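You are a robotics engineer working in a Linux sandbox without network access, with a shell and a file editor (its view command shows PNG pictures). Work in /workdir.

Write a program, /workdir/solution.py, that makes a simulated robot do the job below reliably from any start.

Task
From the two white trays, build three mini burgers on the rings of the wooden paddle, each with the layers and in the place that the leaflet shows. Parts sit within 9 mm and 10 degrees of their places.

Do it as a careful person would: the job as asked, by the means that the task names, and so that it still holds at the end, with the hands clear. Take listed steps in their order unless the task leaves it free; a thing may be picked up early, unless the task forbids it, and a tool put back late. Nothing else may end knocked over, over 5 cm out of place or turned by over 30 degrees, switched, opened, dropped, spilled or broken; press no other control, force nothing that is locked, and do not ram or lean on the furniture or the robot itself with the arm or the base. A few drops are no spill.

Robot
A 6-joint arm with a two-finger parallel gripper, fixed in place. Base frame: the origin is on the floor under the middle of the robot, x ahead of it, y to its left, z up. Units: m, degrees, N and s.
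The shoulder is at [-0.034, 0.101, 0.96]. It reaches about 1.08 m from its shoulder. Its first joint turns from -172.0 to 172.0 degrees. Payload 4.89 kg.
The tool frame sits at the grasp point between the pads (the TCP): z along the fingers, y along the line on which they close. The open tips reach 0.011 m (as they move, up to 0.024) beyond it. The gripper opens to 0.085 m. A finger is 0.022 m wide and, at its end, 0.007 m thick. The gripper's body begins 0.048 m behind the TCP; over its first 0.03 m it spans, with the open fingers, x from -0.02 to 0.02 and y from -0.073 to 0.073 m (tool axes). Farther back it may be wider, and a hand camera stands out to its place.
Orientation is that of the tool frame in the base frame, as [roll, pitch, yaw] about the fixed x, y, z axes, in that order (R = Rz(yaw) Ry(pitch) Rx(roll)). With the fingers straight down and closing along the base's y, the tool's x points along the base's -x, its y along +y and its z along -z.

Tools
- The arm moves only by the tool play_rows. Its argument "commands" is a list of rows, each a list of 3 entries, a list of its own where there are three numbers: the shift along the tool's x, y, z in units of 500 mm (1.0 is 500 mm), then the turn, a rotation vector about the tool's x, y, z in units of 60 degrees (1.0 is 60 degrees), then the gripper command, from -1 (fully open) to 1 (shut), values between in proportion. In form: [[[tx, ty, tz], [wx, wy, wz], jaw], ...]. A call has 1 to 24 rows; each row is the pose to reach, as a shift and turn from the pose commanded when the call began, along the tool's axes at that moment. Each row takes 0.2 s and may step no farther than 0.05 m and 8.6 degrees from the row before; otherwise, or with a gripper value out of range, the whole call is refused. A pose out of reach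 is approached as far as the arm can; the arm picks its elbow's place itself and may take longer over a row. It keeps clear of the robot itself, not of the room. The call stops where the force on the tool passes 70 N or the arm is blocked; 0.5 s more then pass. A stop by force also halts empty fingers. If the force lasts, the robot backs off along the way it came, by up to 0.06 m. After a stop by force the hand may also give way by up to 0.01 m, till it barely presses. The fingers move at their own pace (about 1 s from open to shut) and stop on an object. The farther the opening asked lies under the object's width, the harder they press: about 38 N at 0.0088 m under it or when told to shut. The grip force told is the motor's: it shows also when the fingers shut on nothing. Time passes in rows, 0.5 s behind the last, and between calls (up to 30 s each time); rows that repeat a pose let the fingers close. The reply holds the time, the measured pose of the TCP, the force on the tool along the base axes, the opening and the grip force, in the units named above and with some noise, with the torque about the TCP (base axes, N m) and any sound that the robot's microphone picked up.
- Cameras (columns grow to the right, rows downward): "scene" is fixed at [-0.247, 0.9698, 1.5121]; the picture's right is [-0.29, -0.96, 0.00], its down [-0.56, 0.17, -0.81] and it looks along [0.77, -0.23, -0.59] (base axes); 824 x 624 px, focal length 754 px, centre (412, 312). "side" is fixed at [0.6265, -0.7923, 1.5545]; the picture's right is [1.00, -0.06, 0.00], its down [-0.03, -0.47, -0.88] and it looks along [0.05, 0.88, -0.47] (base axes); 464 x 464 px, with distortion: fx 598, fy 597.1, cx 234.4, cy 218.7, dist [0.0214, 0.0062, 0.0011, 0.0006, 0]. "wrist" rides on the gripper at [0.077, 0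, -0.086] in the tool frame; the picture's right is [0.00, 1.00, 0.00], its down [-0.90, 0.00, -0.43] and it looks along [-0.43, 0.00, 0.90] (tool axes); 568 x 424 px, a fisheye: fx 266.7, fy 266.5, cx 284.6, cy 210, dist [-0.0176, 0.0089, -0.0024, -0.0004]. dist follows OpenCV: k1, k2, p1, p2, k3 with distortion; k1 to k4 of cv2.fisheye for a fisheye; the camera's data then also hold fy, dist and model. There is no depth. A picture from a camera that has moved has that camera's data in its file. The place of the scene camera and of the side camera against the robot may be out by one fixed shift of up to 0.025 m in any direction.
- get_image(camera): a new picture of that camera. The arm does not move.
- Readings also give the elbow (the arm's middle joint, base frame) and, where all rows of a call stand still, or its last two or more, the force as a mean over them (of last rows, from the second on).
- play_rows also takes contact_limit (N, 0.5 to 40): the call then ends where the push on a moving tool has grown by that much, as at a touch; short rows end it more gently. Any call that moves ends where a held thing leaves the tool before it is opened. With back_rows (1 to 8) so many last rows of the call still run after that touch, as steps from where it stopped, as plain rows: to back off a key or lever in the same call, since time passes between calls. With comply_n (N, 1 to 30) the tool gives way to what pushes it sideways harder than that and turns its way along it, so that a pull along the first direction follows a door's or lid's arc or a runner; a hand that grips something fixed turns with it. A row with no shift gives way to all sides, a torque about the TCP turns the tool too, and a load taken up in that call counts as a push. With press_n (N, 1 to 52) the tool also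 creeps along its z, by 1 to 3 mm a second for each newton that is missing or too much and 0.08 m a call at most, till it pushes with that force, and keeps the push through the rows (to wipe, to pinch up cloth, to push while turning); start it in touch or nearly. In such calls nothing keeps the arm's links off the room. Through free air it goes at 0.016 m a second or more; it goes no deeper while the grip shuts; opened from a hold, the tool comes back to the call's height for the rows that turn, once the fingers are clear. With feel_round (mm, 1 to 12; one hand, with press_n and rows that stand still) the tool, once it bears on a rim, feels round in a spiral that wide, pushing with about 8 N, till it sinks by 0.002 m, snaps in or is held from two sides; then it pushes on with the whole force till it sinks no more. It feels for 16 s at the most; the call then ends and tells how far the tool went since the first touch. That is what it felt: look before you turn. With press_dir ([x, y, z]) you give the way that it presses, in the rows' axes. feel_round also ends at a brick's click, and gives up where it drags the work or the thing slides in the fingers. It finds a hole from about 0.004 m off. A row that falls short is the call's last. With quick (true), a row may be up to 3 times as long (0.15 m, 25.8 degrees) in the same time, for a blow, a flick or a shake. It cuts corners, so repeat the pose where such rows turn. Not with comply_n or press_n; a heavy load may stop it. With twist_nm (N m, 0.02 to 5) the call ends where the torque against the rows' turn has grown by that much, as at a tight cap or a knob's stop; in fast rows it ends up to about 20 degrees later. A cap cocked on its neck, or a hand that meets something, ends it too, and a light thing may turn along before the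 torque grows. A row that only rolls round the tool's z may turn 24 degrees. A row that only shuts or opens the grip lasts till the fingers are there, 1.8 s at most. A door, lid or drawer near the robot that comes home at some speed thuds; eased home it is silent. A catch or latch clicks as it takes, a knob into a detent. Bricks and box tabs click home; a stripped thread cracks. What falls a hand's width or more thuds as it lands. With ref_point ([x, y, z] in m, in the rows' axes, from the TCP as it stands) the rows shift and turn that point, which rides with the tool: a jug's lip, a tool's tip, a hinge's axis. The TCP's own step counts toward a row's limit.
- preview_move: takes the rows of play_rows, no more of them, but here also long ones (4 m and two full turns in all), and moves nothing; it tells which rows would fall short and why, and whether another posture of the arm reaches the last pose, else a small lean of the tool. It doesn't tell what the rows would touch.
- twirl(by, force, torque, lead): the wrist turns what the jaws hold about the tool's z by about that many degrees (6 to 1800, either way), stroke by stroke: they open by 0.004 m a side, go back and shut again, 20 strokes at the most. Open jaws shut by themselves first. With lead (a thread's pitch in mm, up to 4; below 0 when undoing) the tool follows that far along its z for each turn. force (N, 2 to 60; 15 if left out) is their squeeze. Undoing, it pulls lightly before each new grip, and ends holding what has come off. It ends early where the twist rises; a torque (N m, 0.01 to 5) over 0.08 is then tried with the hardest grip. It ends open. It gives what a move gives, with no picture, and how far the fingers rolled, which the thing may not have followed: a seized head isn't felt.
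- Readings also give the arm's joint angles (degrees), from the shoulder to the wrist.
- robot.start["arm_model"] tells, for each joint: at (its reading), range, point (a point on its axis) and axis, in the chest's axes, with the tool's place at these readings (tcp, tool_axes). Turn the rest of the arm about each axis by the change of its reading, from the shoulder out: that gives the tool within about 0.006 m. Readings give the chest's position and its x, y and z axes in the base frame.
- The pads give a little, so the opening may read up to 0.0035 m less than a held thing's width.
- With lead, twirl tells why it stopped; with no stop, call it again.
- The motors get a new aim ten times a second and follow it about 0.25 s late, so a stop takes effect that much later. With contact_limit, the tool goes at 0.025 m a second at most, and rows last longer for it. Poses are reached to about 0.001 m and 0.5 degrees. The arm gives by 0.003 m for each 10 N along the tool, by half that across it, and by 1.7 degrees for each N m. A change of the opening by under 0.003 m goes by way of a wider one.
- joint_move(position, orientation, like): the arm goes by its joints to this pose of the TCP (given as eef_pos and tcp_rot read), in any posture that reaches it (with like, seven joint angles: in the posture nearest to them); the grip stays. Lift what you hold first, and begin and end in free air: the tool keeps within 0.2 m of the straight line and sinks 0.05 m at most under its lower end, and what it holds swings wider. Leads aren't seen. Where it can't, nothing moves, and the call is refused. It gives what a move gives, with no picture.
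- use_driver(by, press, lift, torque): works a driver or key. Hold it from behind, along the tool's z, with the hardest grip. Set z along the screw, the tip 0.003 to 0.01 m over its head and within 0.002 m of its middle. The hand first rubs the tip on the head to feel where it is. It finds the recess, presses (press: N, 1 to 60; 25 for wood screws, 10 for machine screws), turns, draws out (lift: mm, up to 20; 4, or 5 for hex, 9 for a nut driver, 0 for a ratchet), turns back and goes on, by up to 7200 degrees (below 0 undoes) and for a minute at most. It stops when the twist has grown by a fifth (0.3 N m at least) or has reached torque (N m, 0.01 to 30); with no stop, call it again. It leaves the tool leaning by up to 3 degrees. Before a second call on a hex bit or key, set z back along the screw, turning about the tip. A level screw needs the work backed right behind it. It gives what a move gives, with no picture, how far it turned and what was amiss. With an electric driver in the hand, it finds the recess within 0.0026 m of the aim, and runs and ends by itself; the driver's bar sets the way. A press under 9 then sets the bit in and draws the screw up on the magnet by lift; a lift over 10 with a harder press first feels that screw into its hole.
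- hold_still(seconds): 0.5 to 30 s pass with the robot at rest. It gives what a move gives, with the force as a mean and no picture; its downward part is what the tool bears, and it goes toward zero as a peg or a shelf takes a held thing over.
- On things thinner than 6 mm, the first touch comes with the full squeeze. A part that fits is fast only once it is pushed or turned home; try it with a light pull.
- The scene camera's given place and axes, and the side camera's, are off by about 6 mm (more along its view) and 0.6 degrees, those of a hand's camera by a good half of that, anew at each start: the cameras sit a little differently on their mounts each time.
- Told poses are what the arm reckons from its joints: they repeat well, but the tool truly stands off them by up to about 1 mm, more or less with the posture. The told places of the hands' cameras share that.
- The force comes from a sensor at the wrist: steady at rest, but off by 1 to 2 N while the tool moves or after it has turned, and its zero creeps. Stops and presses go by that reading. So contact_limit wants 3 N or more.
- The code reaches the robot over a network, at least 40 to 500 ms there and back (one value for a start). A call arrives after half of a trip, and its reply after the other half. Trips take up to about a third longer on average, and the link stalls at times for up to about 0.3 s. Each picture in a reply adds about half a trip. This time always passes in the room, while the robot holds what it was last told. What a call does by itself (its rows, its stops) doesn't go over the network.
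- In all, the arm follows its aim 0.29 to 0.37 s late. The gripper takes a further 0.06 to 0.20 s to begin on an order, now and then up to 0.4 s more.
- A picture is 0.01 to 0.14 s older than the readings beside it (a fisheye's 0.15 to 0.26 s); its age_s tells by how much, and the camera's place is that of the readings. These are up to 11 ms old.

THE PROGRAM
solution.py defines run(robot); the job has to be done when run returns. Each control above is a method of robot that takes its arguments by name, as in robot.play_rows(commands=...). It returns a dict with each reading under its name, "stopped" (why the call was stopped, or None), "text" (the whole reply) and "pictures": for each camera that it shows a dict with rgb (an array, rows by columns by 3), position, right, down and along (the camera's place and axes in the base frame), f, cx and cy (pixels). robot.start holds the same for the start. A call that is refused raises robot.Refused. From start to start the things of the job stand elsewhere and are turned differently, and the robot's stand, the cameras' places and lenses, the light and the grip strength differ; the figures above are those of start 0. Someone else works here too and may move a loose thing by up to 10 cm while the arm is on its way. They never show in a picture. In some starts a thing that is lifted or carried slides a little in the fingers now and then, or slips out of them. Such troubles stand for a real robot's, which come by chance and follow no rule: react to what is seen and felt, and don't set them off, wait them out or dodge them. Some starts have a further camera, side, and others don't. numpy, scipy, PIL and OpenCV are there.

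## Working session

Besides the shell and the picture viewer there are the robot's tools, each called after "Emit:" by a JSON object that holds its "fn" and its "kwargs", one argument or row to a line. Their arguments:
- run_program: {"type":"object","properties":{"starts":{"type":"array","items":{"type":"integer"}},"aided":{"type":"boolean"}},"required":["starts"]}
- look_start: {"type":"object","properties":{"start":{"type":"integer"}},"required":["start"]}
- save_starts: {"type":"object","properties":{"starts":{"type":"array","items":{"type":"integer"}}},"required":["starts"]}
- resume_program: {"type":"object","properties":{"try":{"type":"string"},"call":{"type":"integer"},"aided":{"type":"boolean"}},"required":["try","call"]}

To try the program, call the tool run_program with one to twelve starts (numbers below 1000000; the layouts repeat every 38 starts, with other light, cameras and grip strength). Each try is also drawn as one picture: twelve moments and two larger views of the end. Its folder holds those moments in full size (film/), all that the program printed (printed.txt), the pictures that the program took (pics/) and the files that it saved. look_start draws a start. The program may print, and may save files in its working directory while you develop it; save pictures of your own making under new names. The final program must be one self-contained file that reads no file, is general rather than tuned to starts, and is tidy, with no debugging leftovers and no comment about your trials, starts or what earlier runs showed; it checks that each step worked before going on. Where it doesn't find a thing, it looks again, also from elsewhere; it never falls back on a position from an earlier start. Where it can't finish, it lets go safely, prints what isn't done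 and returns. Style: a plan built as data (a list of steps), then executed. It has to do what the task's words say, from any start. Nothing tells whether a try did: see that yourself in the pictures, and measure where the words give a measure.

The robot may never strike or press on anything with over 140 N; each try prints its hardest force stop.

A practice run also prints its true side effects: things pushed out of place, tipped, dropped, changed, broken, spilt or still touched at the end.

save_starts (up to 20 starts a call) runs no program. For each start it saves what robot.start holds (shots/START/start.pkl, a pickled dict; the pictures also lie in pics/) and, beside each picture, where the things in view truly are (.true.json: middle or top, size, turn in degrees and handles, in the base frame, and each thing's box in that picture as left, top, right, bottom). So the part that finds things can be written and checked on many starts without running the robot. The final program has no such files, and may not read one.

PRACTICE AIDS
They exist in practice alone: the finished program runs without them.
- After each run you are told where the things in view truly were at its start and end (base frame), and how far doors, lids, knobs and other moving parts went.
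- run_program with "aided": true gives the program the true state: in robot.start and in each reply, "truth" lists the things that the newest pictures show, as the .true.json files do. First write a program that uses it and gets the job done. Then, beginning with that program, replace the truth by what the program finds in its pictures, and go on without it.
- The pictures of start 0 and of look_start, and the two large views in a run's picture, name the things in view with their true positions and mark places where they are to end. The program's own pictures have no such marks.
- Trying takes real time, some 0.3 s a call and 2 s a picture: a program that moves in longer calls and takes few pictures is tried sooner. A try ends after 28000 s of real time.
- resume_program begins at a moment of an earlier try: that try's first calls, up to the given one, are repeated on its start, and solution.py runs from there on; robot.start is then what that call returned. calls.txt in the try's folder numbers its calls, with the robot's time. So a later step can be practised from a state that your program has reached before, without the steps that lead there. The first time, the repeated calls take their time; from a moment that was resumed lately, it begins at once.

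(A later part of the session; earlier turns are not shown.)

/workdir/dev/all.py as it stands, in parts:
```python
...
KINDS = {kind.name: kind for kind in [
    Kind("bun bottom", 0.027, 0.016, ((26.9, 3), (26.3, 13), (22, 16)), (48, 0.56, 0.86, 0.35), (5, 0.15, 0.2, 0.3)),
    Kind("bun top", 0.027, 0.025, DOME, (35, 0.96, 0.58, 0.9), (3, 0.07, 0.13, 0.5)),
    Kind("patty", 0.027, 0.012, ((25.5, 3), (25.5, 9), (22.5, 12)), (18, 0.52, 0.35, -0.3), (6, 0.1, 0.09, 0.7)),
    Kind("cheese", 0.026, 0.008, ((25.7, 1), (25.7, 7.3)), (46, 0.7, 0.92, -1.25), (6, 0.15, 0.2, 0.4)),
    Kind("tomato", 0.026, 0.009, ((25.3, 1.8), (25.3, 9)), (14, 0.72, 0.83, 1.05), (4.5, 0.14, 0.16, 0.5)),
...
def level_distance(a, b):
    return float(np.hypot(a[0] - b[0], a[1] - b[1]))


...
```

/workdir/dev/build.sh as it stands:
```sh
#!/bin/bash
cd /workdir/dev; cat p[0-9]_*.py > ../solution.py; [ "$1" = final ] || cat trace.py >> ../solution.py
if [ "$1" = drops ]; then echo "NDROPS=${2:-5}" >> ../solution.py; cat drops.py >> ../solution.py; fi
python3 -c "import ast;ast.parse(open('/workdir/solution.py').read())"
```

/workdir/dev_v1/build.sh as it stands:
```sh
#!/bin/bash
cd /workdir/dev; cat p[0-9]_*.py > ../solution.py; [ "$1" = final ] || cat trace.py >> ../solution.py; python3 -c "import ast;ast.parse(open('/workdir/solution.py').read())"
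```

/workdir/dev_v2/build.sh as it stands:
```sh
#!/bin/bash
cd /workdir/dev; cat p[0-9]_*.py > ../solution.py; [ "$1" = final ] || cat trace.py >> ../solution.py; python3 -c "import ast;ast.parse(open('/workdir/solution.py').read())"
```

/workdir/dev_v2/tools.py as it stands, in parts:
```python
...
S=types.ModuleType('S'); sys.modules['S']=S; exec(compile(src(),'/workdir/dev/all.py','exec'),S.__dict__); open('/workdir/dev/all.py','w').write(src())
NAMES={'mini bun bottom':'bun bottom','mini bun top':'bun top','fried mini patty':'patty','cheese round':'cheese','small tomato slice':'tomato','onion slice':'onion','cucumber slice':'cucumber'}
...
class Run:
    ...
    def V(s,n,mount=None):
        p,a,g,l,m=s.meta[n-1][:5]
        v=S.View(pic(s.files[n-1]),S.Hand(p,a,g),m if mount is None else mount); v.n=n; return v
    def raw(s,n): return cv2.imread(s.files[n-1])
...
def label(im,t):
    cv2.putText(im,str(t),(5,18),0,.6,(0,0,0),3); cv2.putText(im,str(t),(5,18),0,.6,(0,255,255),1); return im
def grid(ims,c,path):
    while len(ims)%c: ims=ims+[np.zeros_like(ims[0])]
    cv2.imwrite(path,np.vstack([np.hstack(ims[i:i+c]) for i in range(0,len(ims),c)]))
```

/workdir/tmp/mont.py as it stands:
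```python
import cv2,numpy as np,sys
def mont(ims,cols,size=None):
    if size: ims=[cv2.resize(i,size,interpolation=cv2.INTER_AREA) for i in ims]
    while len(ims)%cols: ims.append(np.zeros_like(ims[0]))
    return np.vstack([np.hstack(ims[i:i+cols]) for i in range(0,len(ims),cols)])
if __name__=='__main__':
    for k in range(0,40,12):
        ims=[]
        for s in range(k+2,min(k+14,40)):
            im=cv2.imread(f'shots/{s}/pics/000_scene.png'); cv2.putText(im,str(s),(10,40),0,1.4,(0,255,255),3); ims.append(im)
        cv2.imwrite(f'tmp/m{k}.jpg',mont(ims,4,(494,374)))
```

```bash
cd /workdir; dev/build.sh drops 5
```

```text
(no output)
```

Emit:
{"fn": "run_program", "kwargs": {
  "starts": [14,15,16,17,18,19],
  "aided": true
}}

```text
start 14: the program ran to its end; ended at 903 s after 462 calls; force stops 0; side effects: none; picture: runs/010_start14/film.png
truly, at the start (base frame, m): serving paddle middle [0.57, 0.613, 0.808], turned -42.0 degrees; mini bun bottom middle [0.147, 0.881, 0.808], turned -7.0 degrees; fried mini patty middle [0.491, 0.514, 0.806], turned -2.0 degrees; cheese round middle [0.68, 0.246, 0.804], turned -77.0 degrees; fried mini patty middle [0.259, 0.758, 0.81], turned -132.0 degrees; onion slice middle [0.837, 0.157, 0.804], turned 11.0 degrees; mini bun top middle [0.423, 0.588, 0.812], turned 175.0 degrees; mini bun bottom middle [0.226, 0.958, 0.808], turned 121.0 degrees; cucumber slice middle [0.575, 0.415, 0.804], turned -59.0 degrees; fried mini patty middle [0.366, 0.846, 0.81], turned -76.0 degrees; cheese round middle [0.804, 0.408, 0.808], turned -76.0 degrees; small tomato slice middle [0.94, 0.269, 0.804], turned 79.0 degrees; mini bun top middle [0.378, 0.739, 0.816], turned -170.0 degrees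; mini bun bottom middle [0.305, 0.907, 0.812], turned -123.0 degrees; small tomato slice middle [0.817, 0.301, 0.808], turned -170.0 degrees; fried mini patty middle [0.757, 0.361, 0.81], turned 143.0 degrees
truly, at the end (base frame, m): serving paddle middle [0.57, 0.613, 0.808], turned -42.0 degrees; mini bun bottom middle [0.619, 0.568, 0.824], turned -10.0 degrees; fried mini patty middle [0.486, 0.689, 0.838], turned -5.0 degrees; cheese round middle [0.553, 0.627, 0.857], turned -160.0 degrees; fried mini patty middle [0.485, 0.688, 0.858], turned 147.0 degrees; onion slice middle [0.486, 0.688, 0.868], turned 9.0 degrees; mini bun top middle [0.554, 0.627, 0.882], turned 174.0 degrees; mini bun bottom middle [0.554, 0.627, 0.824], turned 134.0 degrees; cucumber slice middle [0.62, 0.568, 0.866], turned -62.0 degrees; fried mini patty middle [0.553, 0.628, 0.847], turned 149.0 degrees; cheese round middle [0.486, 0.688, 0.848], turned -148.0 degrees; small tomato slice middle [0.553, 0.627, 0.865], turned -3.0 degrees; mini bun top middle [0.621, 0.568, 0.883], turned -172.0 degrees; mini bun bottom middle [0.486, 0.689, 0.824], turned -88.0 degrees; small tomato slice middle [0.62, 0.568, 0.836], turned -171.0 degrees; fried mini patty middle [0.62, 0.567, 0.847], turned 141.0 degrees
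The fingers shut to 47 mm at the bun bottom.
Setback: the bun bottom is not where it was.
DROP rim bun bottom
Setback: the bun bottom has left the fingers.
DROP stack cucumber
Setback: the cucumber has left the fingers.
The bun bottom is not to be seen on ring 2.
DROP stack patty
Setback: the patty has left the fingers.
DROP stack patty
Setback: the patty has left the fingers.
The cheese is not to be seen on ring 1.
DROP part tomato
Setback: the tomato has left the fingers.
All three burgers are built.

start 15: the program ran to its end; ended at 1875 s after 948 calls; force stops 0; side effects: none; picture: runs/010_start15/film.png
truly, at the start (base frame, m): serving paddle middle [0.635, 0.541, 0.808], turned -46.0 degrees; mini bun bottom middle [0.311, 0.776, 0.812], turned 55.0 degrees; fried mini patty middle [0.486, 0.526, 0.806], turned 56.0 degrees; cheese round middle [0.776, 0.269, 0.808], turned -65.0 degrees; fried mini patty middle [0.389, 0.728, 0.81], turned 143.0 degrees; onion slice middle [0.977, 0.086, 0.804], turned 72.0 degrees; mini bun top middle [0.256, 0.672, 0.812], turned 53.0 degrees; mini bun bottom middle [0.361, 0.835, 0.812], turned -132.0 degrees; cucumber slice middle [0.727, 0.335, 0.808], turned 126.0 degrees; fried mini patty middle [0.436, 0.776, 0.81], turned -76.0 degrees; cheese round middle [0.875, 0.337, 0.808], turned -76.0 degrees; small tomato slice middle [0.554, 0.436, 0.804], turned -83.0 degrees; mini bun top middle [0.449, 0.668, 0.816], turned -170.0 degrees; mini bun bottom middle [0.255, 0.839, 0.808], turned 139.0 degrees; small tomato slice middle [1.059, 0.182, 0.804], turned 104.0 degrees; fried mini patty middle [0.607, 0.377, 0.806], turned -43.0 degrees
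truly, at the end (base frame, m): serving paddle middle [0.635, 0.541, 0.808], turned -46.0 degrees; mini bun bottom middle [0.681, 0.492, 0.824], turned 55.0 degrees; fried mini patty middle [0.557, 0.622, 0.838], turned 55.0 degrees; cheese round middle [0.558, 0.622, 0.848], turned -66.0 degrees; fried mini patty middle [0.557, 0.622, 0.858], turned 142.0 degrees; onion slice middle [0.559, 0.622, 0.868], turned 71.0 degrees; mini bun top middle [0.256, 0.672, 0.812], turned 53.0 degrees; mini bun bottom middle [0.557, 0.622, 0.824], turned -133.0 degrees; cucumber slice middle [0.62, 0.556, 0.836], turned 123.0 degrees; fried mini patty middle [0.683, 0.49, 0.847], turned -2.0 degrees; cheese round middle [0.621, 0.556, 0.857], turned -2.0 degrees; small tomato slice middle [0.682, 0.49, 0.836], turned 10.0 degrees; mini bun top middle [0.619, 0.556, 0.882], turned 174.0 degrees; mini bun bottom middle [0.623, 0.558, 0.824], turned 137.0 degrees; small tomato slice middle [0.62, 0.556, 0.865], turned 38.0 degrees; fried mini patty middle [0.62, 0.556, 0.847], turned -39.0 degrees
DROP part bun bottom
Setback: the bun bottom has left the fingers.
Setback: the bun bottom did not meet its stack at the expected height.
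DROP stack tomato
Setback: the tomato has left the fingers.
DROP stack tomato
Setback: the tomato has left the fingers.
DROP stack cucumber
Setback: the cucumber has left the fingers.
Setback: no cucumber is to be seen.
Setback: no cucumber is to be seen.
Setback: no cucumber is to be seen.
Setback: no cucumber is to be seen.
Setback: no cucumber is to be seen.
Setback: no cucumber is to be seen.
Setback: no cucumber is to be seen.
DROP stack bun top
Setback: the bun top has left the fingers.
Not done: cucumber as layer 5 on ring 3; bun top as layer 6 on ring 3.

start 16: the program ran to its end; ended at 955 s after 447 calls; force stops 0; side effects: none; picture: runs/010_start16/film.png
truly, at the start (base frame, m): serving paddle middle [0.523, 0.566, 0.808], turned -45.0 degrees; mini bun bottom middle [0.175, 0.776, 0.812], turned -45.0 degrees; fried mini patty middle [0.187, 0.671, 0.806], turned 75.0 degrees; cheese round middle [0.674, 0.278, 0.808], turned 2.0 degrees; fried mini patty middle [0.283, 0.764, 0.81], turned 143.0 degrees; onion slice middle [0.734, 0.218, 0.808], turned 49.0 degrees; mini bun top middle [0.42, 0.515, 0.812], turned -34.0 degrees; mini bun bottom middle [0.1, 0.832, 0.808], turned -105.0 degrees; cucumber slice middle [0.465, 0.449, 0.804], turned 130.0 degrees; fried mini patty middle [0.33, 0.811, 0.81], turned -76.0 degrees; cheese round middle [0.769, 0.373, 0.808], turned -76.0 degrees; small tomato slice middle [0.614, 0.338, 0.808], turned -45.0 degrees; mini bun top middle [0.314, 0.665, 0.816], turned -24.0 degrees; mini bun bottom middle [0.245, 0.952, 0.808], turned 121.0 degrees; small tomato slice middle [0.781, 0.265, 0.808], turned -170.0 degrees; fried mini patty middle [0.721, 0.325, 0.81], turned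 143.0 degrees
truly, at the end (base frame, m): serving paddle middle [0.523, 0.566, 0.808], turned -45.0 degrees; mini bun bottom middle [0.444, 0.648, 0.824], turned -100.0 degrees; fried mini patty middle [0.571, 0.52, 0.847], turned -10.0 degrees; cheese round middle [0.508, 0.584, 0.857], turned -74.0 degrees; fried mini patty middle [0.444, 0.647, 0.858], turned -169.0 degrees; onion slice middle [0.445, 0.647, 0.868], turned -7.0 degrees; mini bun top middle [0.445, 0.648, 0.885], turned -39.0 degrees; mini bun bottom middle [0.573, 0.518, 0.824], turned -101.0 degrees; cucumber slice middle [0.509, 0.582, 0.836], turned 130.0 degrees; fried mini patty middle [0.446, 0.645, 0.838], turned -1.0 degrees; cheese round middle [0.444, 0.648, 0.848], turned -151.0 degrees; small tomato slice middle [0.572, 0.519, 0.836], turned -17.0 degrees; mini bun top middle [0.509, 0.583, 0.882], turned -25.0 degrees; mini bun bottom middle [0.509, 0.582, 0.824], turned 136.0 degrees; small tomato slice middle [0.509, 0.583, 0.865], turned 174.0 degrees; fried mini patty middle [0.508, 0.584, 0.847], turned 92.0 degrees
DROP stack bun bottom
Setback: the bun bottom has left the fingers.
Setback: the bun bottom is not where it was.
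DROP stack patty
Setback: the patty has left the fingers.
DROP stack tomato
Setback: the tomato has left the fingers.
DROP rim patty
Setback: the patty has left the fingers.
DROP edge tomato
Setback: the tomato has left the fingers.
All three burgers are built.

start 17: the program ran to its end; ended at 2439 s after 1219 calls; force stops 0; side effects: none; picture: runs/010_start17/film.png
truly, at the start (base frame, m): serving paddle middle [0.629, 0.601, 0.808], turned -45.0 degrees; mini bun bottom middle [0.177, 0.819, 0.808], turned -40.0 degrees; fried mini patty middle [0.341, 0.752, 0.81], turned 2.0 degrees; cheese round middle [0.63, 0.404, 0.804], turned -32.0 degrees; fried mini patty middle [0.389, 0.799, 0.81], turned 143.0 degrees; onion slice middle [1.037, 0.238, 0.804], turned 22.0 degrees; mini bun top middle [0.461, 0.637, 0.812], turned -39.0 degrees; mini bun bottom middle [0.316, 0.866, 0.812], turned -58.0 degrees; cucumber slice middle [0.485, 0.554, 0.804], turned -30.0 degrees; fried mini patty middle [0.436, 0.847, 0.81], turned -76.0 degrees; cheese round middle [0.908, 0.356, 0.808], turned 113.0 degrees; small tomato slice middle [0.587, 0.488, 0.804], turned -10.0 degrees; mini bun top middle [0.449, 0.739, 0.816], turned -170.0 degrees; mini bun bottom middle [0.3, 0.964, 0.808], turned -132.0 degrees; small tomato slice middle [0.863, 0.272, 0.808], turned 117.0 degrees; fried mini patty middle [0.778, 0.365, 0.81], turned 172.0 degrees
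truly, at the end (base frame, m): serving paddle middle [0.629, 0.601, 0.808], turned -45.0 degrees; mini bun bottom middle [0.677, 0.554, 0.824], turned -39.0 degrees; fried mini patty middle [0.55, 0.681, 0.858], turned 7.0 degrees; cheese round middle [0.552, 0.68, 0.848], turned -32.0 degrees; fried mini patty middle [0.55, 0.681, 0.838], turned 93.0 degrees; onion slice middle [0.552, 0.679, 0.868], turned 112.0 degrees; mini bun top middle [0.59, 0.493, 0.812], turned -27.0 degrees; mini bun bottom middle [0.551, 0.681, 0.824], turned -57.0 degrees; cucumber slice middle [0.615, 0.616, 0.836], turned 11.0 degrees; fried mini patty middle [0.614, 0.617, 0.847], turned -149.0 degrees; cheese round middle [0.616, 0.616, 0.857], turned 168.0 degrees; small tomato slice middle [0.68, 0.552, 0.836], turned -10.0 degrees; mini bun top middle [0.615, 0.616, 0.882], turned -170.0 degrees; mini bun bottom middle [0.614, 0.618, 0.824], turned -119.0 degrees; small tomato slice middle [0.615, 0.616, 0.865], turned 118.0 degrees; fried mini patty middle [0.679, 0.554, 0.847], turned 172.0 degrees
DROP stack bun bottom
Setback: the bun bottom has left the fingers.
DROP part cucumber
Setback: the cucumber has left the fingers.
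The fingers shut to 47 mm at the patty.
Setback: the patty is not where it was.
DROP part cheese
Setback: the cheese has left the fingers.
The fingers shut to 44 mm at the onion.
The fingers shut to 44 mm at the onion.
The fingers shut to 44 mm at the onion.
The fingers shut to 44 mm at the onion.
Setback: the fingers find no hold on the onion.
DROP edge bun top
Setback: the bun top has left the fingers.
The fingers shut to 47 mm at the bun top.
The fingers shut to 48 mm at the bun top.
The fingers shut to 48 mm at the bun top.
The fingers shut to 48 mm at the bun top.
Setback: the fingers find no hold on the bun top.
Setback: no bun top is to be seen.
Setback: no bun top is to be seen.
Setback: no bun top is to be seen.
The fingers shut to 45 mm at the cheese.
The fingers shut to 45 mm at the cheese.
The fingers shut to 45 mm at the cheese.
The fingers shut to 45 mm at the cheese.
Setback: the fingers find no hold on the cheese.
Setback: no bun top is to be seen.
The fingers shut to 45 mm at the cheese.
The fingers shut to 45 mm at the cheese.
The fingers shut to 45 mm at the cheese.
The fingers shut to 45 mm at the cheese.
Setback: the fingers find no hold on the cheese.
Setback: no bun top is to be seen.
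The fingers shut to 45 mm at the cheese.
The fingers shut to 45 mm at the cheese.
The fingers shut to 45 mm at the cheese.
The fingers shut to 45 mm at the cheese.
Setback: the fingers find no hold on the cheese.
Setback: no bun top is to be seen.
Setback: no bun top is to be seen.
Setback: no bun top is to be seen.
Not done: bun top as layer 6 on ring 3.

start 18: the program ran to its end; ended at 920 s after 404 calls; force stops 0; side effects: none; picture: runs/010_start18/film.png
truly, at the start (base frame, m): serving paddle middle [0.638, 0.464, 0.808], turned -43.0 degrees; mini bun bottom middle [0.217, 0.739, 0.808], turned 117.0 degrees; fried mini patty middle [0.342, 0.61, 0.81], turned 2.0 degrees; cheese round middle [0.78, 0.172, 0.808], turned 2.0 degrees; fried mini patty middle [0.389, 0.658, 0.81], turned 143.0 degrees; onion slice middle [0.84, 0.112, 0.808], turned 49.0 degrees; mini bun top middle [0.491, 0.435, 0.812], turned 176.0 degrees; mini bun bottom middle [0.276, 0.665, 0.812], turned -55.0 degrees; cucumber slice middle [0.767, 0.279, 0.808], turned 96.0 degrees; fried mini patty middle [0.436, 0.705, 0.81], turned -76.0 degrees; cheese round middle [0.603, 0.251, 0.804], turned -59.0 degrees; small tomato slice middle [0.72, 0.232, 0.808], turned -45.0 degrees; mini bun top middle [0.455, 0.581, 0.816], turned -15.0 degrees; mini bun bottom middle [0.376, 0.765, 0.812], turned -123.0 degrees; small tomato slice middle [0.887, 0.159, 0.808], turned -170.0 degrees; fried mini patty middle [0.827, 0.219, 0.81], turned 143.0 degrees
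truly, at the end (base frame, m): serving paddle middle [0.638, 0.464, 0.808], turned -43.0 degrees; mini bun bottom middle [0.687, 0.419, 0.824], turned 119.0 degrees; fried mini patty middle [0.555, 0.542, 0.858], turned -159.0 degrees; cheese round middle [0.622, 0.479, 0.857], turned -71.0 degrees; fried mini patty middle [0.621, 0.481, 0.847], turned 95.0 degrees; onion slice middle [0.557, 0.541, 0.868], turned -84.0 degrees; mini bun top middle [0.688, 0.417, 0.883], turned 180.0 degrees; mini bun bottom middle [0.621, 0.481, 0.824], turned -144.0 degrees; cucumber slice middle [0.622, 0.48, 0.836], turned 57.0 degrees; fried mini patty middle [0.556, 0.543, 0.838], turned -154.0 degrees; cheese round middle [0.556, 0.542, 0.848], turned -138.0 degrees; small tomato slice middle [0.689, 0.417, 0.836], turned -99.0 degrees; mini bun top middle [0.556, 0.543, 0.885], turned -13.0 degrees; mini bun bottom middle [0.557, 0.541, 0.824], turned -136.0 degrees; small tomato slice middle [0.622, 0.48, 0.865], turned 152.0 degrees; fried mini patty middle [0.688, 0.419, 0.847], turned 95.0 degrees
The fingers shut to 47 mm at the bun bottom.
Setback: the bun bottom is not where it was.
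DROP edge cheese
Setback: the cheese has left the fingers.
DROP rim patty
Setback: the patty has left the fingers.
DROP part onion
Setback: the onion has left the fingers.
DROP stack tomato
Setback: the tomato has left the fingers.
DROP edge bun top
Setback: the bun top has left the fingers.
All three burgers are built.

start 19: the program ran to its end; ended at 2158 s after 1133 calls; force stops 0; side effects: sl crown1 on the floor; picture: runs/010_start19/film.png
truly, at the start (base frame, m): serving paddle middle [0.523, 0.636, 0.808], turned -45.0 degrees; mini bun bottom middle [0.175, 0.847, 0.812], turned -45.0 degrees; fried mini patty middle [0.235, 0.787, 0.81], turned 2.0 degrees; cheese round middle [0.936, 0.271, 0.804], turned 91.0 degrees; fried mini patty middle [0.318, 0.882, 0.81], turned 51.0 degrees; onion slice middle [0.734, 0.289, 0.808], turned 49.0 degrees; mini bun top middle [0.296, 0.727, 0.816], turned 49.0 degrees; mini bun bottom middle [0.096, 0.891, 0.808], turned 165.0 degrees; cucumber slice middle [0.623, 0.308, 0.804], turned -23.0 degrees; fried mini patty middle [0.194, 1.0, 0.806], turned 141.0 degrees; cheese round middle [0.745, 0.479, 0.808], turned 167.0 degrees; small tomato slice middle [0.614, 0.409, 0.808], turned -45.0 degrees; mini bun top middle [0.37, 0.644, 0.812], turned -154.0 degrees; mini bun bottom middle [0.27, 0.942, 0.812], turned -123.0 degrees; small tomato slice middle [0.781, 0.336, 0.808], turned -170.0 degrees; fried mini patty middle [0.721, 0.396, 0.81], turned 143.0 degrees
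truly, at the end (base frame, m): serving paddle middle [0.523, 0.636, 0.808], turned -45.0 degrees; mini bun bottom middle [0.509, 0.652, 0.824], turned 11.0 degrees; fried mini patty middle [0.509, 0.651, 0.847], turned 71.0 degrees; cheese round middle [0.508, 0.653, 0.857], turned 101.0 degrees; fried mini patty middle [0.573, 0.587, 0.847], turned -179.0 degrees; onion slice middle [0.446, 0.716, 0.868], turned 99.0 degrees; mini bun top middle [-1.871, 0.517, 0.012], turned 8.0 degrees; mini bun bottom middle [0.572, 0.588, 0.824], turned 165.0 degrees; cucumber slice middle [0.51, 0.652, 0.836], turned 62.0 degrees; fried mini patty middle [0.445, 0.717, 0.858], turned 77.0 degrees; cheese round middle [0.445, 0.716, 0.848], turned 43.0 degrees; small tomato slice middle [0.572, 0.588, 0.836], turned 45.0 degrees; mini bun top middle [0.445, 0.717, 0.885], turned -120.0 degrees; mini bun bottom middle [0.444, 0.718, 0.824], turned 171.0 degrees; small tomato slice middle [0.508, 0.652, 0.865], turned 160.0 degrees; fried mini patty middle [0.444, 0.716, 0.838], turned 113.0 degrees
DROP rim patty
Setback: the patty has left the fingers.
The cheese lies 6 mm off ring 1.
The patty lies 7 mm off ring 1.
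DROP edge patty
Setback: the patty has left the fingers.
DROP stack cheese
Setback: the cheese has left the fingers.
The patty is not to be seen on ring 2.
The fingers shut to 44 mm at the onion.
Setback: the onion is not where it was.
DROP edge cucumber
Setback: the cucumber has left the fingers.
DROP stack bun top
Setback: the bun top has left the fingers.
Setback: no bun top is to be seen.
Setback: no bun top is to be seen.
Setback: no bun top is to be seen.
Setback: no bun top is to be seen.
Setback: no bun top is to be seen.
Setback: no bun top is to be seen.
Setback: no bun top is to be seen.
Setback: no bun top is to be seen.
Not done: bun top as layer 6 on ring 3.
```

```bash
cd /workdir; f(){ grep -A$3 "$2" runs/010_start$1/trace.txt | grep -v "> free\|> tidy\|set_gap \[, 0.0[56]\|> inspect" | cut -c1-${4:-330}; echo; }; f 15 "DROP stack cucumber" 28; f 17 "DROP edge bun top" 30; f 19 "DROP stack bun top" 14
```

```text
 691.7 DROP stack cucumber at P([0.6637, 0.4929, 0.8884],134,24) off 18
 691.7 !! perform Setback('the cucumber has left the fingers')
 693.4   set_gap [, 0.0395] -> None 0.0396 0.1
 697.8 > search_near [, [0.6637, 0.4929, 0.8884]]
 706.7   find_parts [[V98, V99, V100], [0.81, 0.832, 0.854, 0.876, 0.898]] -> [<bun top [0.4446, 0.6714, 0.7987]>] 
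 706.7   fit_tilt [[V98, V99, V100], <cucumber [0.6337, 0.4929, 0.8457]>] -> [<cucumber [0.631, 0.4984, 0.8344] tilt[3.0, -57.0]>, 0.3266] 
 706.7   fit_tilt [[V98, V99, V100], <cucumber [0.8137, 0.5679, 0.8697]>] -> [<cucumber [0.8271, 0.559, 0.8558] tilt[-42.0, -45.0]>, 0.41] 
 706.7   confirm [V98, cucumber, [0.8271, 0.559, 0.8558], 0.002] -> None d=3.1 fit=0.18 unl=5.0 rival=8.1 bun bottom by=<genexpr>
 706.7   confirm [V99, cucumber, [0.8271, 0.559, 0.8558], 0.002] -> None d=2.8 fit=0.27 unl=inf rival=inf bun bottom by=<genexpr>
 706.7   confirm [V100, cucumber, [0.8271, 0.559, 0.8558], 0.002] -> [0.8271, 0.5583, 0.8558] d=0.7 fit=0.39 unl=4.8 rival=8.0 bun bottom by=<genexpr>
 706.7   find_leaning [[V98, V99, V100], cucumber, [0.6637, 0.4929, 0.8884], [<bun top [0.4957, 0.7148, 0.804]>, <bun top [0.2555, 0.6711, 0.8]>, <bun top [0.4481, 0.6676, 0.804]>, <bun bottom [0.5569, 0.6216, 0.816]>, <patty [0.556, 0.6216, 0.832]>, <cheese [0.5578, 0.6219, 0.844]>, <patty [0.5562, 0.6214, 0.852]>, <onion [0.55
 706.7 > search_near [, [0.935, 0.2771, 0.804]]
 718.8   find_parts [[V101, V102, V103], [0.81, 0.832, 0.854, 0.876, 0.898]] -> [] 
 718.8   find_leaning [[V101, V102, V103], cucumber, [0.935, 0.2771, 0.804], [<bun top [0.4957, 0.7148, 0.804]>, <bun top [0.2555, 0.6711, 0.8]>, <bun top [0.4481, 0.6676, 0.804]>, <bun bottom [0.5569, 0.6216, 0.816]>, <patty [0.556, 0.6216, 0.832]>, <cheese [0.5578, 0.6219, 0.844]>, <patty [0.5562, 0.6214, 0.852]>, <onion [0.55
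 718.8 > search_near [, [0.7994, 0.385, 0.8462]]
 727.4   find_parts [[V104, V105, V106], [0.81, 0.832, 0.854, 0.876, 0.898]] -> [] 
 727.4   find_leaning [[V104, V105, V106], cucumber, [0.7994, 0.385, 0.8462], [<bun top [0.4957, 0.7148, 0.804]>, <bun top [0.2555, 0.6711, 0.8]>, <bun top [0.4481, 0.6676, 0.804]>, <bun bottom [0.5569, 0.6216, 0.816]>, <patty [0.556, 0.6216, 0.832]>, <cheese [0.5578, 0.6219, 0.844]>, <patty [0.5562, 0.6214, 0.852]>, <onion [0.5
 732.6   confirm_paddle V107 True B([0.6205, 0.5551, 0.816],-46.4) d=0.1 fit=0.60 wood=0.95 by=view_paddle
 732.6   confirm [V107, onion, [0.5573, 0.6213, 0.864], 0.012] -> [0.5584, 0.6212, 0.864] err=1.0 d=1.1 fit=0.67 unl=0.7 rival=14.7 patty by=check_stack
 732.6   confirm [V107, tomato, [0.6194, 0.5562, 0.861], 0.012] -> [0.6188, 0.556, 0.861] err=1.2 d=0.6 fit=0.75 unl=0.4 rival=10.8 bun bottom by=check_stack
 732.6   confirm [V107, onion, [0.6815, 0.4911, 0.853], 0.012] -> [0.6816, 0.4893, 0.853] d=1.8 fit=0.50 unl=2.8 rival=16.1 patty by=check_stack
 732.6 > perform [, cucumber as layer 5 on ring 3]
 732.6 > survey []
 751.0   find_parts [[V108, V109, V110, V111, V112]] -> [<bun top [0.254, 0.6702, 0.7976]>, <bun top [0.45, 0.6703, 0.7979]>, <bun top [0.4963, 0.7114, 0.8013]>] 

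 822.8 DROP edge bun top at P([0.5833, 0.5511, 0.8929],135,-0) off 133
 822.8 !! perform Setback('the bun top has left the fingers')
 824.5   set_gap [, 0.0475] -> None 0.0473 0.1
 828.4 > search_near [, [0.5833, 0.5511, 0.8929]]
 837.2   find_parts [[V112, V113, V114], [0.81, 0.832, 0.854, 0.876, 0.898]] -> [<bun top [0.4465, 0.7451, 0.7958]>, <bun bottom [0.58, 0.5474, 0.8151]>] 
 837.2   fit_tilt [[V112, V113, V114], <bun bottom [0.58, 0.5474, 0.8151]>] -> [<bun bottom [0.5809, 0.5485, 0.8154] tilt[12.0, -11.0]>, 0.6524] 
 837.2   fit_tilt [[V112, V113, V114], <bun top [0.4663, 0.7011, 0.8405]>] -> [<bun top [0.457, 0.7284, 0.8273] tilt[26.0, -45.0]>, 0.4211] 
 837.2   confirm [V112, bun top, [0.457, 0.7284, 0.8273], 0.002] -> None err=17.0 d=3.6 fit=0.20 unl=5.1 rival=5.4 tomato by=<genexpr>
 837.2   confirm [V113, bun top, [0.457, 0.7284, 0.8273], 0.002] -> [0.4547, 0.7264, 0.8273] err=15.2 d=3.1 fit=0.36 unl=0.7 rival=5.5 bun bottom by=<genexpr>
 837.2   confirm [V114, bun top, [0.457, 0.7284, 0.8273], 0.002] -> [0.4562, 0.728, 0.8273] err=14.5 d=0.9 fit=0.49 unl=1.0 rival=4.2 bun bottom by=<genexpr>
 837.2   fit_tilt [[V112, V113, V114], <bun top [0.5563, 0.6621, 0.8045]>] -> [<bun top [0.5419, 0.6792, 0.8127] tilt[-19.0, 23.0]>, 0.3178] 
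 837.2   find_leaning [[V112, V113, V114], bun top, [0.5833, 0.5511, 0.8929], [<bun top [0.4946, 0.7877, 0.804]>, <bun top [0.4467, 0.7418, 0.804]>, <bun bottom [0.58, 0.5474, 0.8151] perched>, <bun bottom [0.5513, 0.6803, 0.816]>, <patty [0.5502, 0.681, 0.832]>, <cheese [0.5523, 0.68, 0.844]>, <patty [0.5504, 0.6812, 0.852]>, <
 837.2 > pick [, <bun top [0.457, 0.7284, 0.8273] tilt[26.0, -45.0] perched astray>]
 837.2   choose_grip [, <bun top [0.457, 0.7284, 0.8273] tilt[26.0, -45.0] perched astray>, []] -> P([0.457, 0.7284, 0.8273],210,0) room=16.5
 842.6   confirm [V115, bun top, [0.457, 0.7284, 0.8273], 0.014] -> [0.4495, 0.7437, 0.8273] err=3.9 d=17.0 fit=0.40 unl=1.3 rival=6.5 tomato by=refresh
 842.6   confirm [V115, bun top, [0.4467, 0.7418, 0.804], 0.008] -> [0.4469, 0.7397, 0.804] err=1.1 d=2.1 fit=0.59 unl=0.5 rival=7.0 tomato by=refresh
 842.6   find_parts [[V115]] -> [] 
 842.6   choose_grip [, <bun top [0.4491, 0.7435, 0.8282] tilt[26.0, -45.0] perched astray>, []] -> P([0.4491, 0.7435, 0.8282],210,0) room=22.2
 848.7   feel_down [, P([0.4491, 0.7435, 0.8258],210,0), 0] -> False dz=-0.1 dxy=0.3 gap=0.0645 F=[-0.8, 0.0, 0.9]
 852.2   set_gap [, 0.0475] -> None 0.0473 0.0
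 854.3   choose_grip [, <bun top [0.4491, 0.7435, 0.8282] tilt[26.0, -45.0] perched astray>, [210]] -> P([0.4491, 0.7435, 0.8282],235,0) room=22.2
 857.6   confirm [V116, bun top, [0.4491, 0.7435, 0.8282], 0.014] -> [0.4409, 0.7394, 0.8282] err=7.2 d=9.2 fit=0.41 unl=1.5 rival=5.2 tomato by=refresh
 857.6   confirm [V116, bun top, [0.4946, 0.7877, 0.804], 0.008] -> [0.4942, 0.7874, 0.804] d=0.4 fit=0.58 unl=0.2 rival=4.6 bun bottom by=refresh
 857.6   confirm [V116, bun top, [0.4469, 0.7397, 0.804], 0.008] -> [0.4473, 0.7418, 0.804] err=1.9 d=2.1 fit=0.61 unl=0.4 rival=6.9 tomato by=refresh
 857.6   find_parts [[V116]] -> [] 
 857.6   choose_grip [, <bun top [0.4439, 0.7412, 0.821] tilt[26.0, -45.0] perched astray>, [210]] -> P([0.4439, 0.7412, 0.821],185,0) room=-0.2
 861.8   confirm [V117, bun top, [0.4439, 0.7412, 0.821], 0.014] -> [0.4397, 0.7424, 0.821] err=8.7 d=4.4 fit=0.47 unl=0.9 rival=5.4 tomato by=refresh

 954.3 DROP stack bun top at P([0.4757, 0.6473, 0.9121],-45,-0) off 33
 954.3 !! perform Setback('the bun top has left the fingers')
 955.9   set_gap [, 0.0475] -> None 0.0471 0.1
 959.7 > search_near [, [0.4757, 0.6473, 0.9121]]
 966.8   find_parts [[V135, V136, V137], [0.81, 0.832, 0.854, 0.876, 0.898, 0.92]] -> [<bun top [0.2802, 0.8394, 0.7952]>] 
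 966.8   fit_tilt [[V135, V136, V137], <bun top [0.4457, 0.7373, 0.8345]>] -> [<bun top [0.4505, 0.7278, 0.8613] tilt[41.0, -11.0]>, 0.4252] 
 966.8   fit_tilt [[V135, V136, V137], <bun top [0.5777, 0.7973, 0.8225]>] -> [<bun top [0.5698, 0.7802, 0.8234] tilt[-4.0, -41.0]>, 0.2012] 
 966.8   fit_tilt [[V135, V136, V137], <bun top [0.4547, 0.7103, 0.7925]>] -> [<bun top [0.4654, 0.7113, 0.793] tilt[-45.0, 4.0]>, 0.2802] 
 966.8   fit_tilt [[V135, V136, V137], <bun top [0.4337, 0.7013, 0.8585]>] -> [<bun top [0.4454, 0.7143, 0.8727] tilt[-19.0, 19.0]>, 0.529] 
 966.8   find_leaning [[V135, V136, V137], bun top, [0.4757, 0.6473, 0.9121], [<bun top [0.2848, 0.8326, 0.804]>, <bun bottom [0.4455, 0.7184, 0.816]>, <patty [0.4461, 0.7154, 0.832]>, <cheese [0.4471, 0.7153, 0.844]>, <patty [0.4471, 0.7163, 0.852]>, <onion [0.4474, 0.7156, 0.864]>, <bun top [0.4478, 0.7161, 0.873]>, <bun botto
 966.8 > search_near [, [0.2981, 0.7286, 0.804]]
 977.6   find_parts [[V138, V139, V140], [0.81, 0.832, 0.854, 0.876, 0.898, 0.92]] -> [<bun top [0.2845, 0.836, 0.8017]>] 
```

```bash
cd /workdir; cat > dev/show2.py <<'E'
import sys; sys.path.insert(0,'/workdir/dev')
from tools import *
ims=[]
for a in sys.argv[1:]:
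    if '_' in a: r=Run(a); nm=a.split('start')[1]
    else: ims.append(label(r.raw(int(a)),f'{nm}:{a}'))
grid(ims,3 if len(ims)!=4 and len(ims)>2 else min(2,len(ims)),'/workdir/tmp/m1.png')
E
python3 dev/show2.py 010_start15 98 99 100 010_start17 112 113 114; python3 - <<'E'
import sys; sys.path.insert(0,'/workdir/dev')
from tools import *
r=Run('010_start17'); t=r.meta[112][5]; t=t['things'] if isinstance(t,dict) else t
print([x for x in t if 'top' in x['name']])
E
```

```text
[{'name': 'mini bun top', 'centre': [0.581, 0.548, 0.815], 'size': [0.054, 0.054, 0.025], 'yaw': -28.0, 'tilt': 163, 'foot_top_z': [0.793, 0.838]}, {'name': 'mini bun top', 'centre': [0.448, 0.74, 0.816], 'size': [0.054, 0.054, 0.025], 'yaw': -170.0, 'tilt': 0, 'foot_top_z': [0.804, 0.829]}]
```

View /workdir/tmp/m1.png

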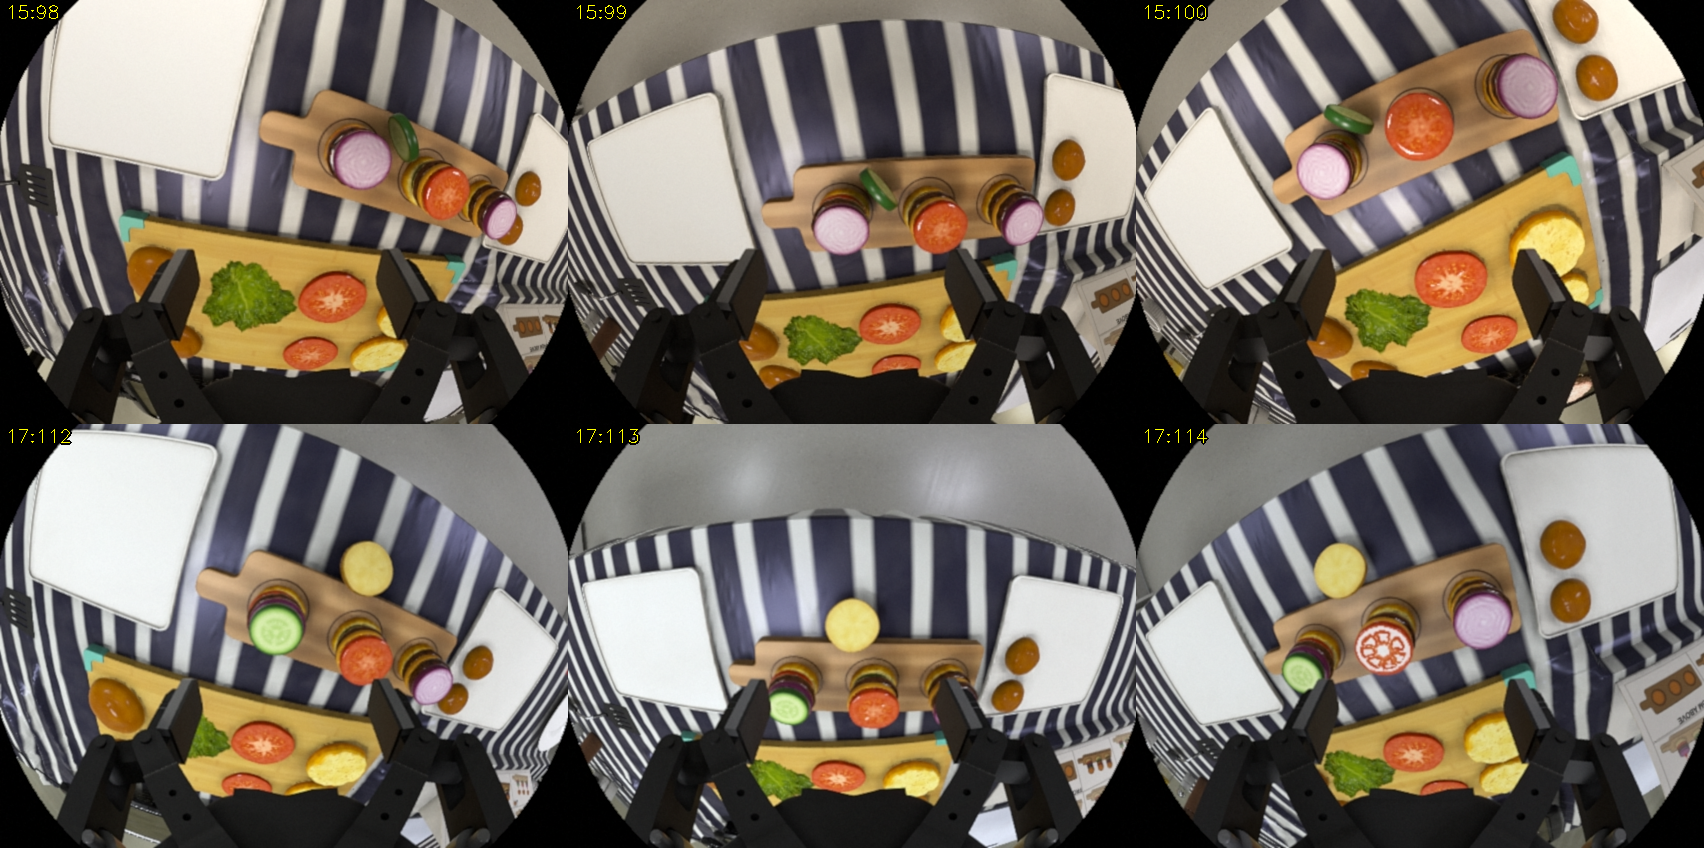

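```bash
cd /workdir; cat > dev/dropstats.py <<'E'
import sys,re; sys.path.insert(0,'/workdir/dev')
from tools import *
cases=[]
for d in sys.argv[1:]:
    r=Run(d.split('/')[-1]); L=open(r.d+'/trace.txt').read().split('\n')
    for i,l in enumerate(L):
        m=re.search(r'DROP (\w+) ([a-z ]+) at P\((\[.*?\]).* off (\d+)',l)
        if not m: continue
        j=next(j for j in range(i,len(L)) if 'find_parts' in L[j]); ns=[int(x) for x in re.findall(r'V(\d+)',L[j])]; p=np.array(eval(m[3])); ts={}
        for n in ns:
            t=r.meta[n-1][5] or []; t=t['things'] if isinstance(t,dict) else t
            ts.update({tuple(x['centre']):x for x in t if NAMES.get(x['name'])==m[2]})
        st=[f for k,f in r.meta[ns[0]-1][6] if k==m[2]]
        ts=[x for x in ts.values() if all(np.linalg.norm(np.array(x['centre'])-f-S.UP*S.KINDS[m[2]].height/2)>.008 for f in st)]
        t=min(ts,key=lambda x:S.level_distance(x['centre'],p),default=None)
        e=next(j for j in range(j,len(L)) if '> perform' in L[j] or j==len(L)-1); pk=[re.search(r'<.*>',x[10:])[0] for x in L[j:e] if '> pick' in x]
        print(d[-7:],ns[0],m[1],m[2],f'z={p[2]:.3f} off',m[4],'| true',t and (t['centre'],t['tilt'],int(1000*S.level_distance(t['centre'],p))),'| searches',sum('> search' in x for x in L[i:e]),pk[:3])
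        cases.append((d.split('/')[-1],ns,m[2],p,t))
pickle.dump(cases,open('/workdir/tmp/cases_%s.pkl'%sys.argv[1].split('/')[-1][:3],'wb'))
E
python3 dev/dropstats.py runs/010*
```

```text
start14 35 rim bun bottom z=0.860 off 120 | true ([0.637, 0.46, 0.813], 11, 17) | searches 1 []
start14 48 stack cucumber z=0.859 off 13 | true ([0.547, 0.623, 0.836], 0, 7) | searches 3 ['<cucumber [0.5461, 0.6231, 0.832] perched astray>']
start14 74 stack patty z=0.867 off 4 | true ([0.541, 0.616, 0.847], 0, 15) | searches 1 ['<patty [0.5395, 0.6161, 0.841] perched astray>']
start14 88 stack patty z=0.872 off 5 | true ([0.485, 0.681, 0.858], 0, 1) | searches 3 ['<patty [0.4844, 0.6794, 0.852] perched astray>']
start14 118 part tomato z=0.888 off 88 | true ([0.515, 0.559, 0.804], 0, 9) | searches 1 []
start15 25 part bun bottom z=0.860 off 194 | true ([0.672, 0.347, 0.813], 12, 34) | searches 1 []
start15 52 stack tomato z=0.861 off 17 | true ([0.633, 0.423, 0.804], 0, 84) | searches 1 []
start15 89 stack tomato z=0.888 off 31 | true ([0.543, 0.526, 0.804], 180, 53) | searches 1 []
start15 98 stack cucumber z=0.888 off 18 | true None | searches 3 []
start15 387 stack bun top z=0.913 off 17 | true ([0.412, 0.499, 0.812], 0, 215) | searches 1 []
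start16 29 stack bun bottom z=0.860 off 0 | true ([0.571, 0.52, 0.824], 0, 0) | searches 1 ['<bun bottom [0.5723, 0.5225, 0.816] astray>']
start16 46 stack patty z=0.860 off 4 | true ([0.503, 0.685, 0.815], 21, 69) | searches 1 ['<patty [0.5022, 0.686, 0.8084] tilt[-12.0, 8.0] perched astray>']
start16 61 stack tomato z=0.860 off 14 | true ([0.57, 0.507, 0.836], 0, 4) | searches 1 ['<tomato [0.5707, 0.5088, 0.832] perched astray>']
start16 83 rim patty z=0.872 off 69 | true ([0.404, 0.697, 0.817], 16, 4) | searches 1 ['<patty [0.4056, 0.6979, 0.8091] perched astray>']
start16 105 edge tomato z=0.890 off 65 | true ([0.444, 0.473, 0.804], 0, 65) | searches 1 ['<tomato [0.4447, 0.4752, 0.8] astray>']
start17 26 stack bun bottom z=0.859 off 9 | true ([0.6, 0.613, 0.824], 0, 6) | searches 1 ['<bun bottom [0.6008, 0.6137, 0.816] astray>']
start17 44 part cucumber z=0.860 off 208 | true ([0.405, 0.678, 0.808], 180, 50) | searches 1 []
start17 79 part cheese z=0.879 off 407 | true ([0.877, 0.323, 0.808], 0, 19) | searches 1 []
start17 112 edge bun top z=0.893 off 133 | true ([0.581, 0.548, 0.815], 163, 3) | searches 2 ['<bun top [0.457, 0.7284, 0.8273] tilt[26.0, -45.0] perched astray>']
start18 51 edge cheese z=0.864 off 77 | true ([0.539, 0.449, 0.804], 0, 18) | searches 1 []
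start18 68 rim patty z=0.872 off 320 | true ([0.713, 0.262, 0.813], 7, 1) | searches 1 []
start18 85 part onion z=0.884 off 505 | true ([0.913, 0.187, 0.814], 14, 16) | searches 1 ['<onion [0.9136, 0.1876, 0.804] astray>']
start18 95 stack tomato z=0.889 off 22 | true ([0.551, 0.428, 0.804], 0, 67) | searches 1 []
start18 116 edge bun top z=0.912 off 133 | true ([0.484, 0.38, 0.812], 0, 113) | searches 1 []
start19 53 rim patty z=0.868 off 233 | true ([0.387, 0.79, 0.813], 6, 41) | searches 1 ['<bun top [0.3303, 0.7871, 0.8018] tilt[-15.0, -3.0] perched astray>', '<cheese [0.4502, 0.7118, 0.844] perched astray>', '<patty [0.4511, 0.7111, 0.832] perched astray>']
start19 77 edge patty z=0.873 off 181 | true ([0.507, 0.54, 0.806], 0, 10) | searches 1 []
start19 86 stack cheese z=0.878 off 3 | true ([0.505, 0.644, 0.857], 0, 5) | searches 3 ['<cheese [0.5064, 0.6436, 0.853] perched astray>']
start19 122 edge cucumber z=0.888 off 63 | true None | searches 1 []
start19 135 stack bun top z=0.912 off 33 | true ([-1.871, 0.517, 0.012], 180, 2350) | searches 3 []
```

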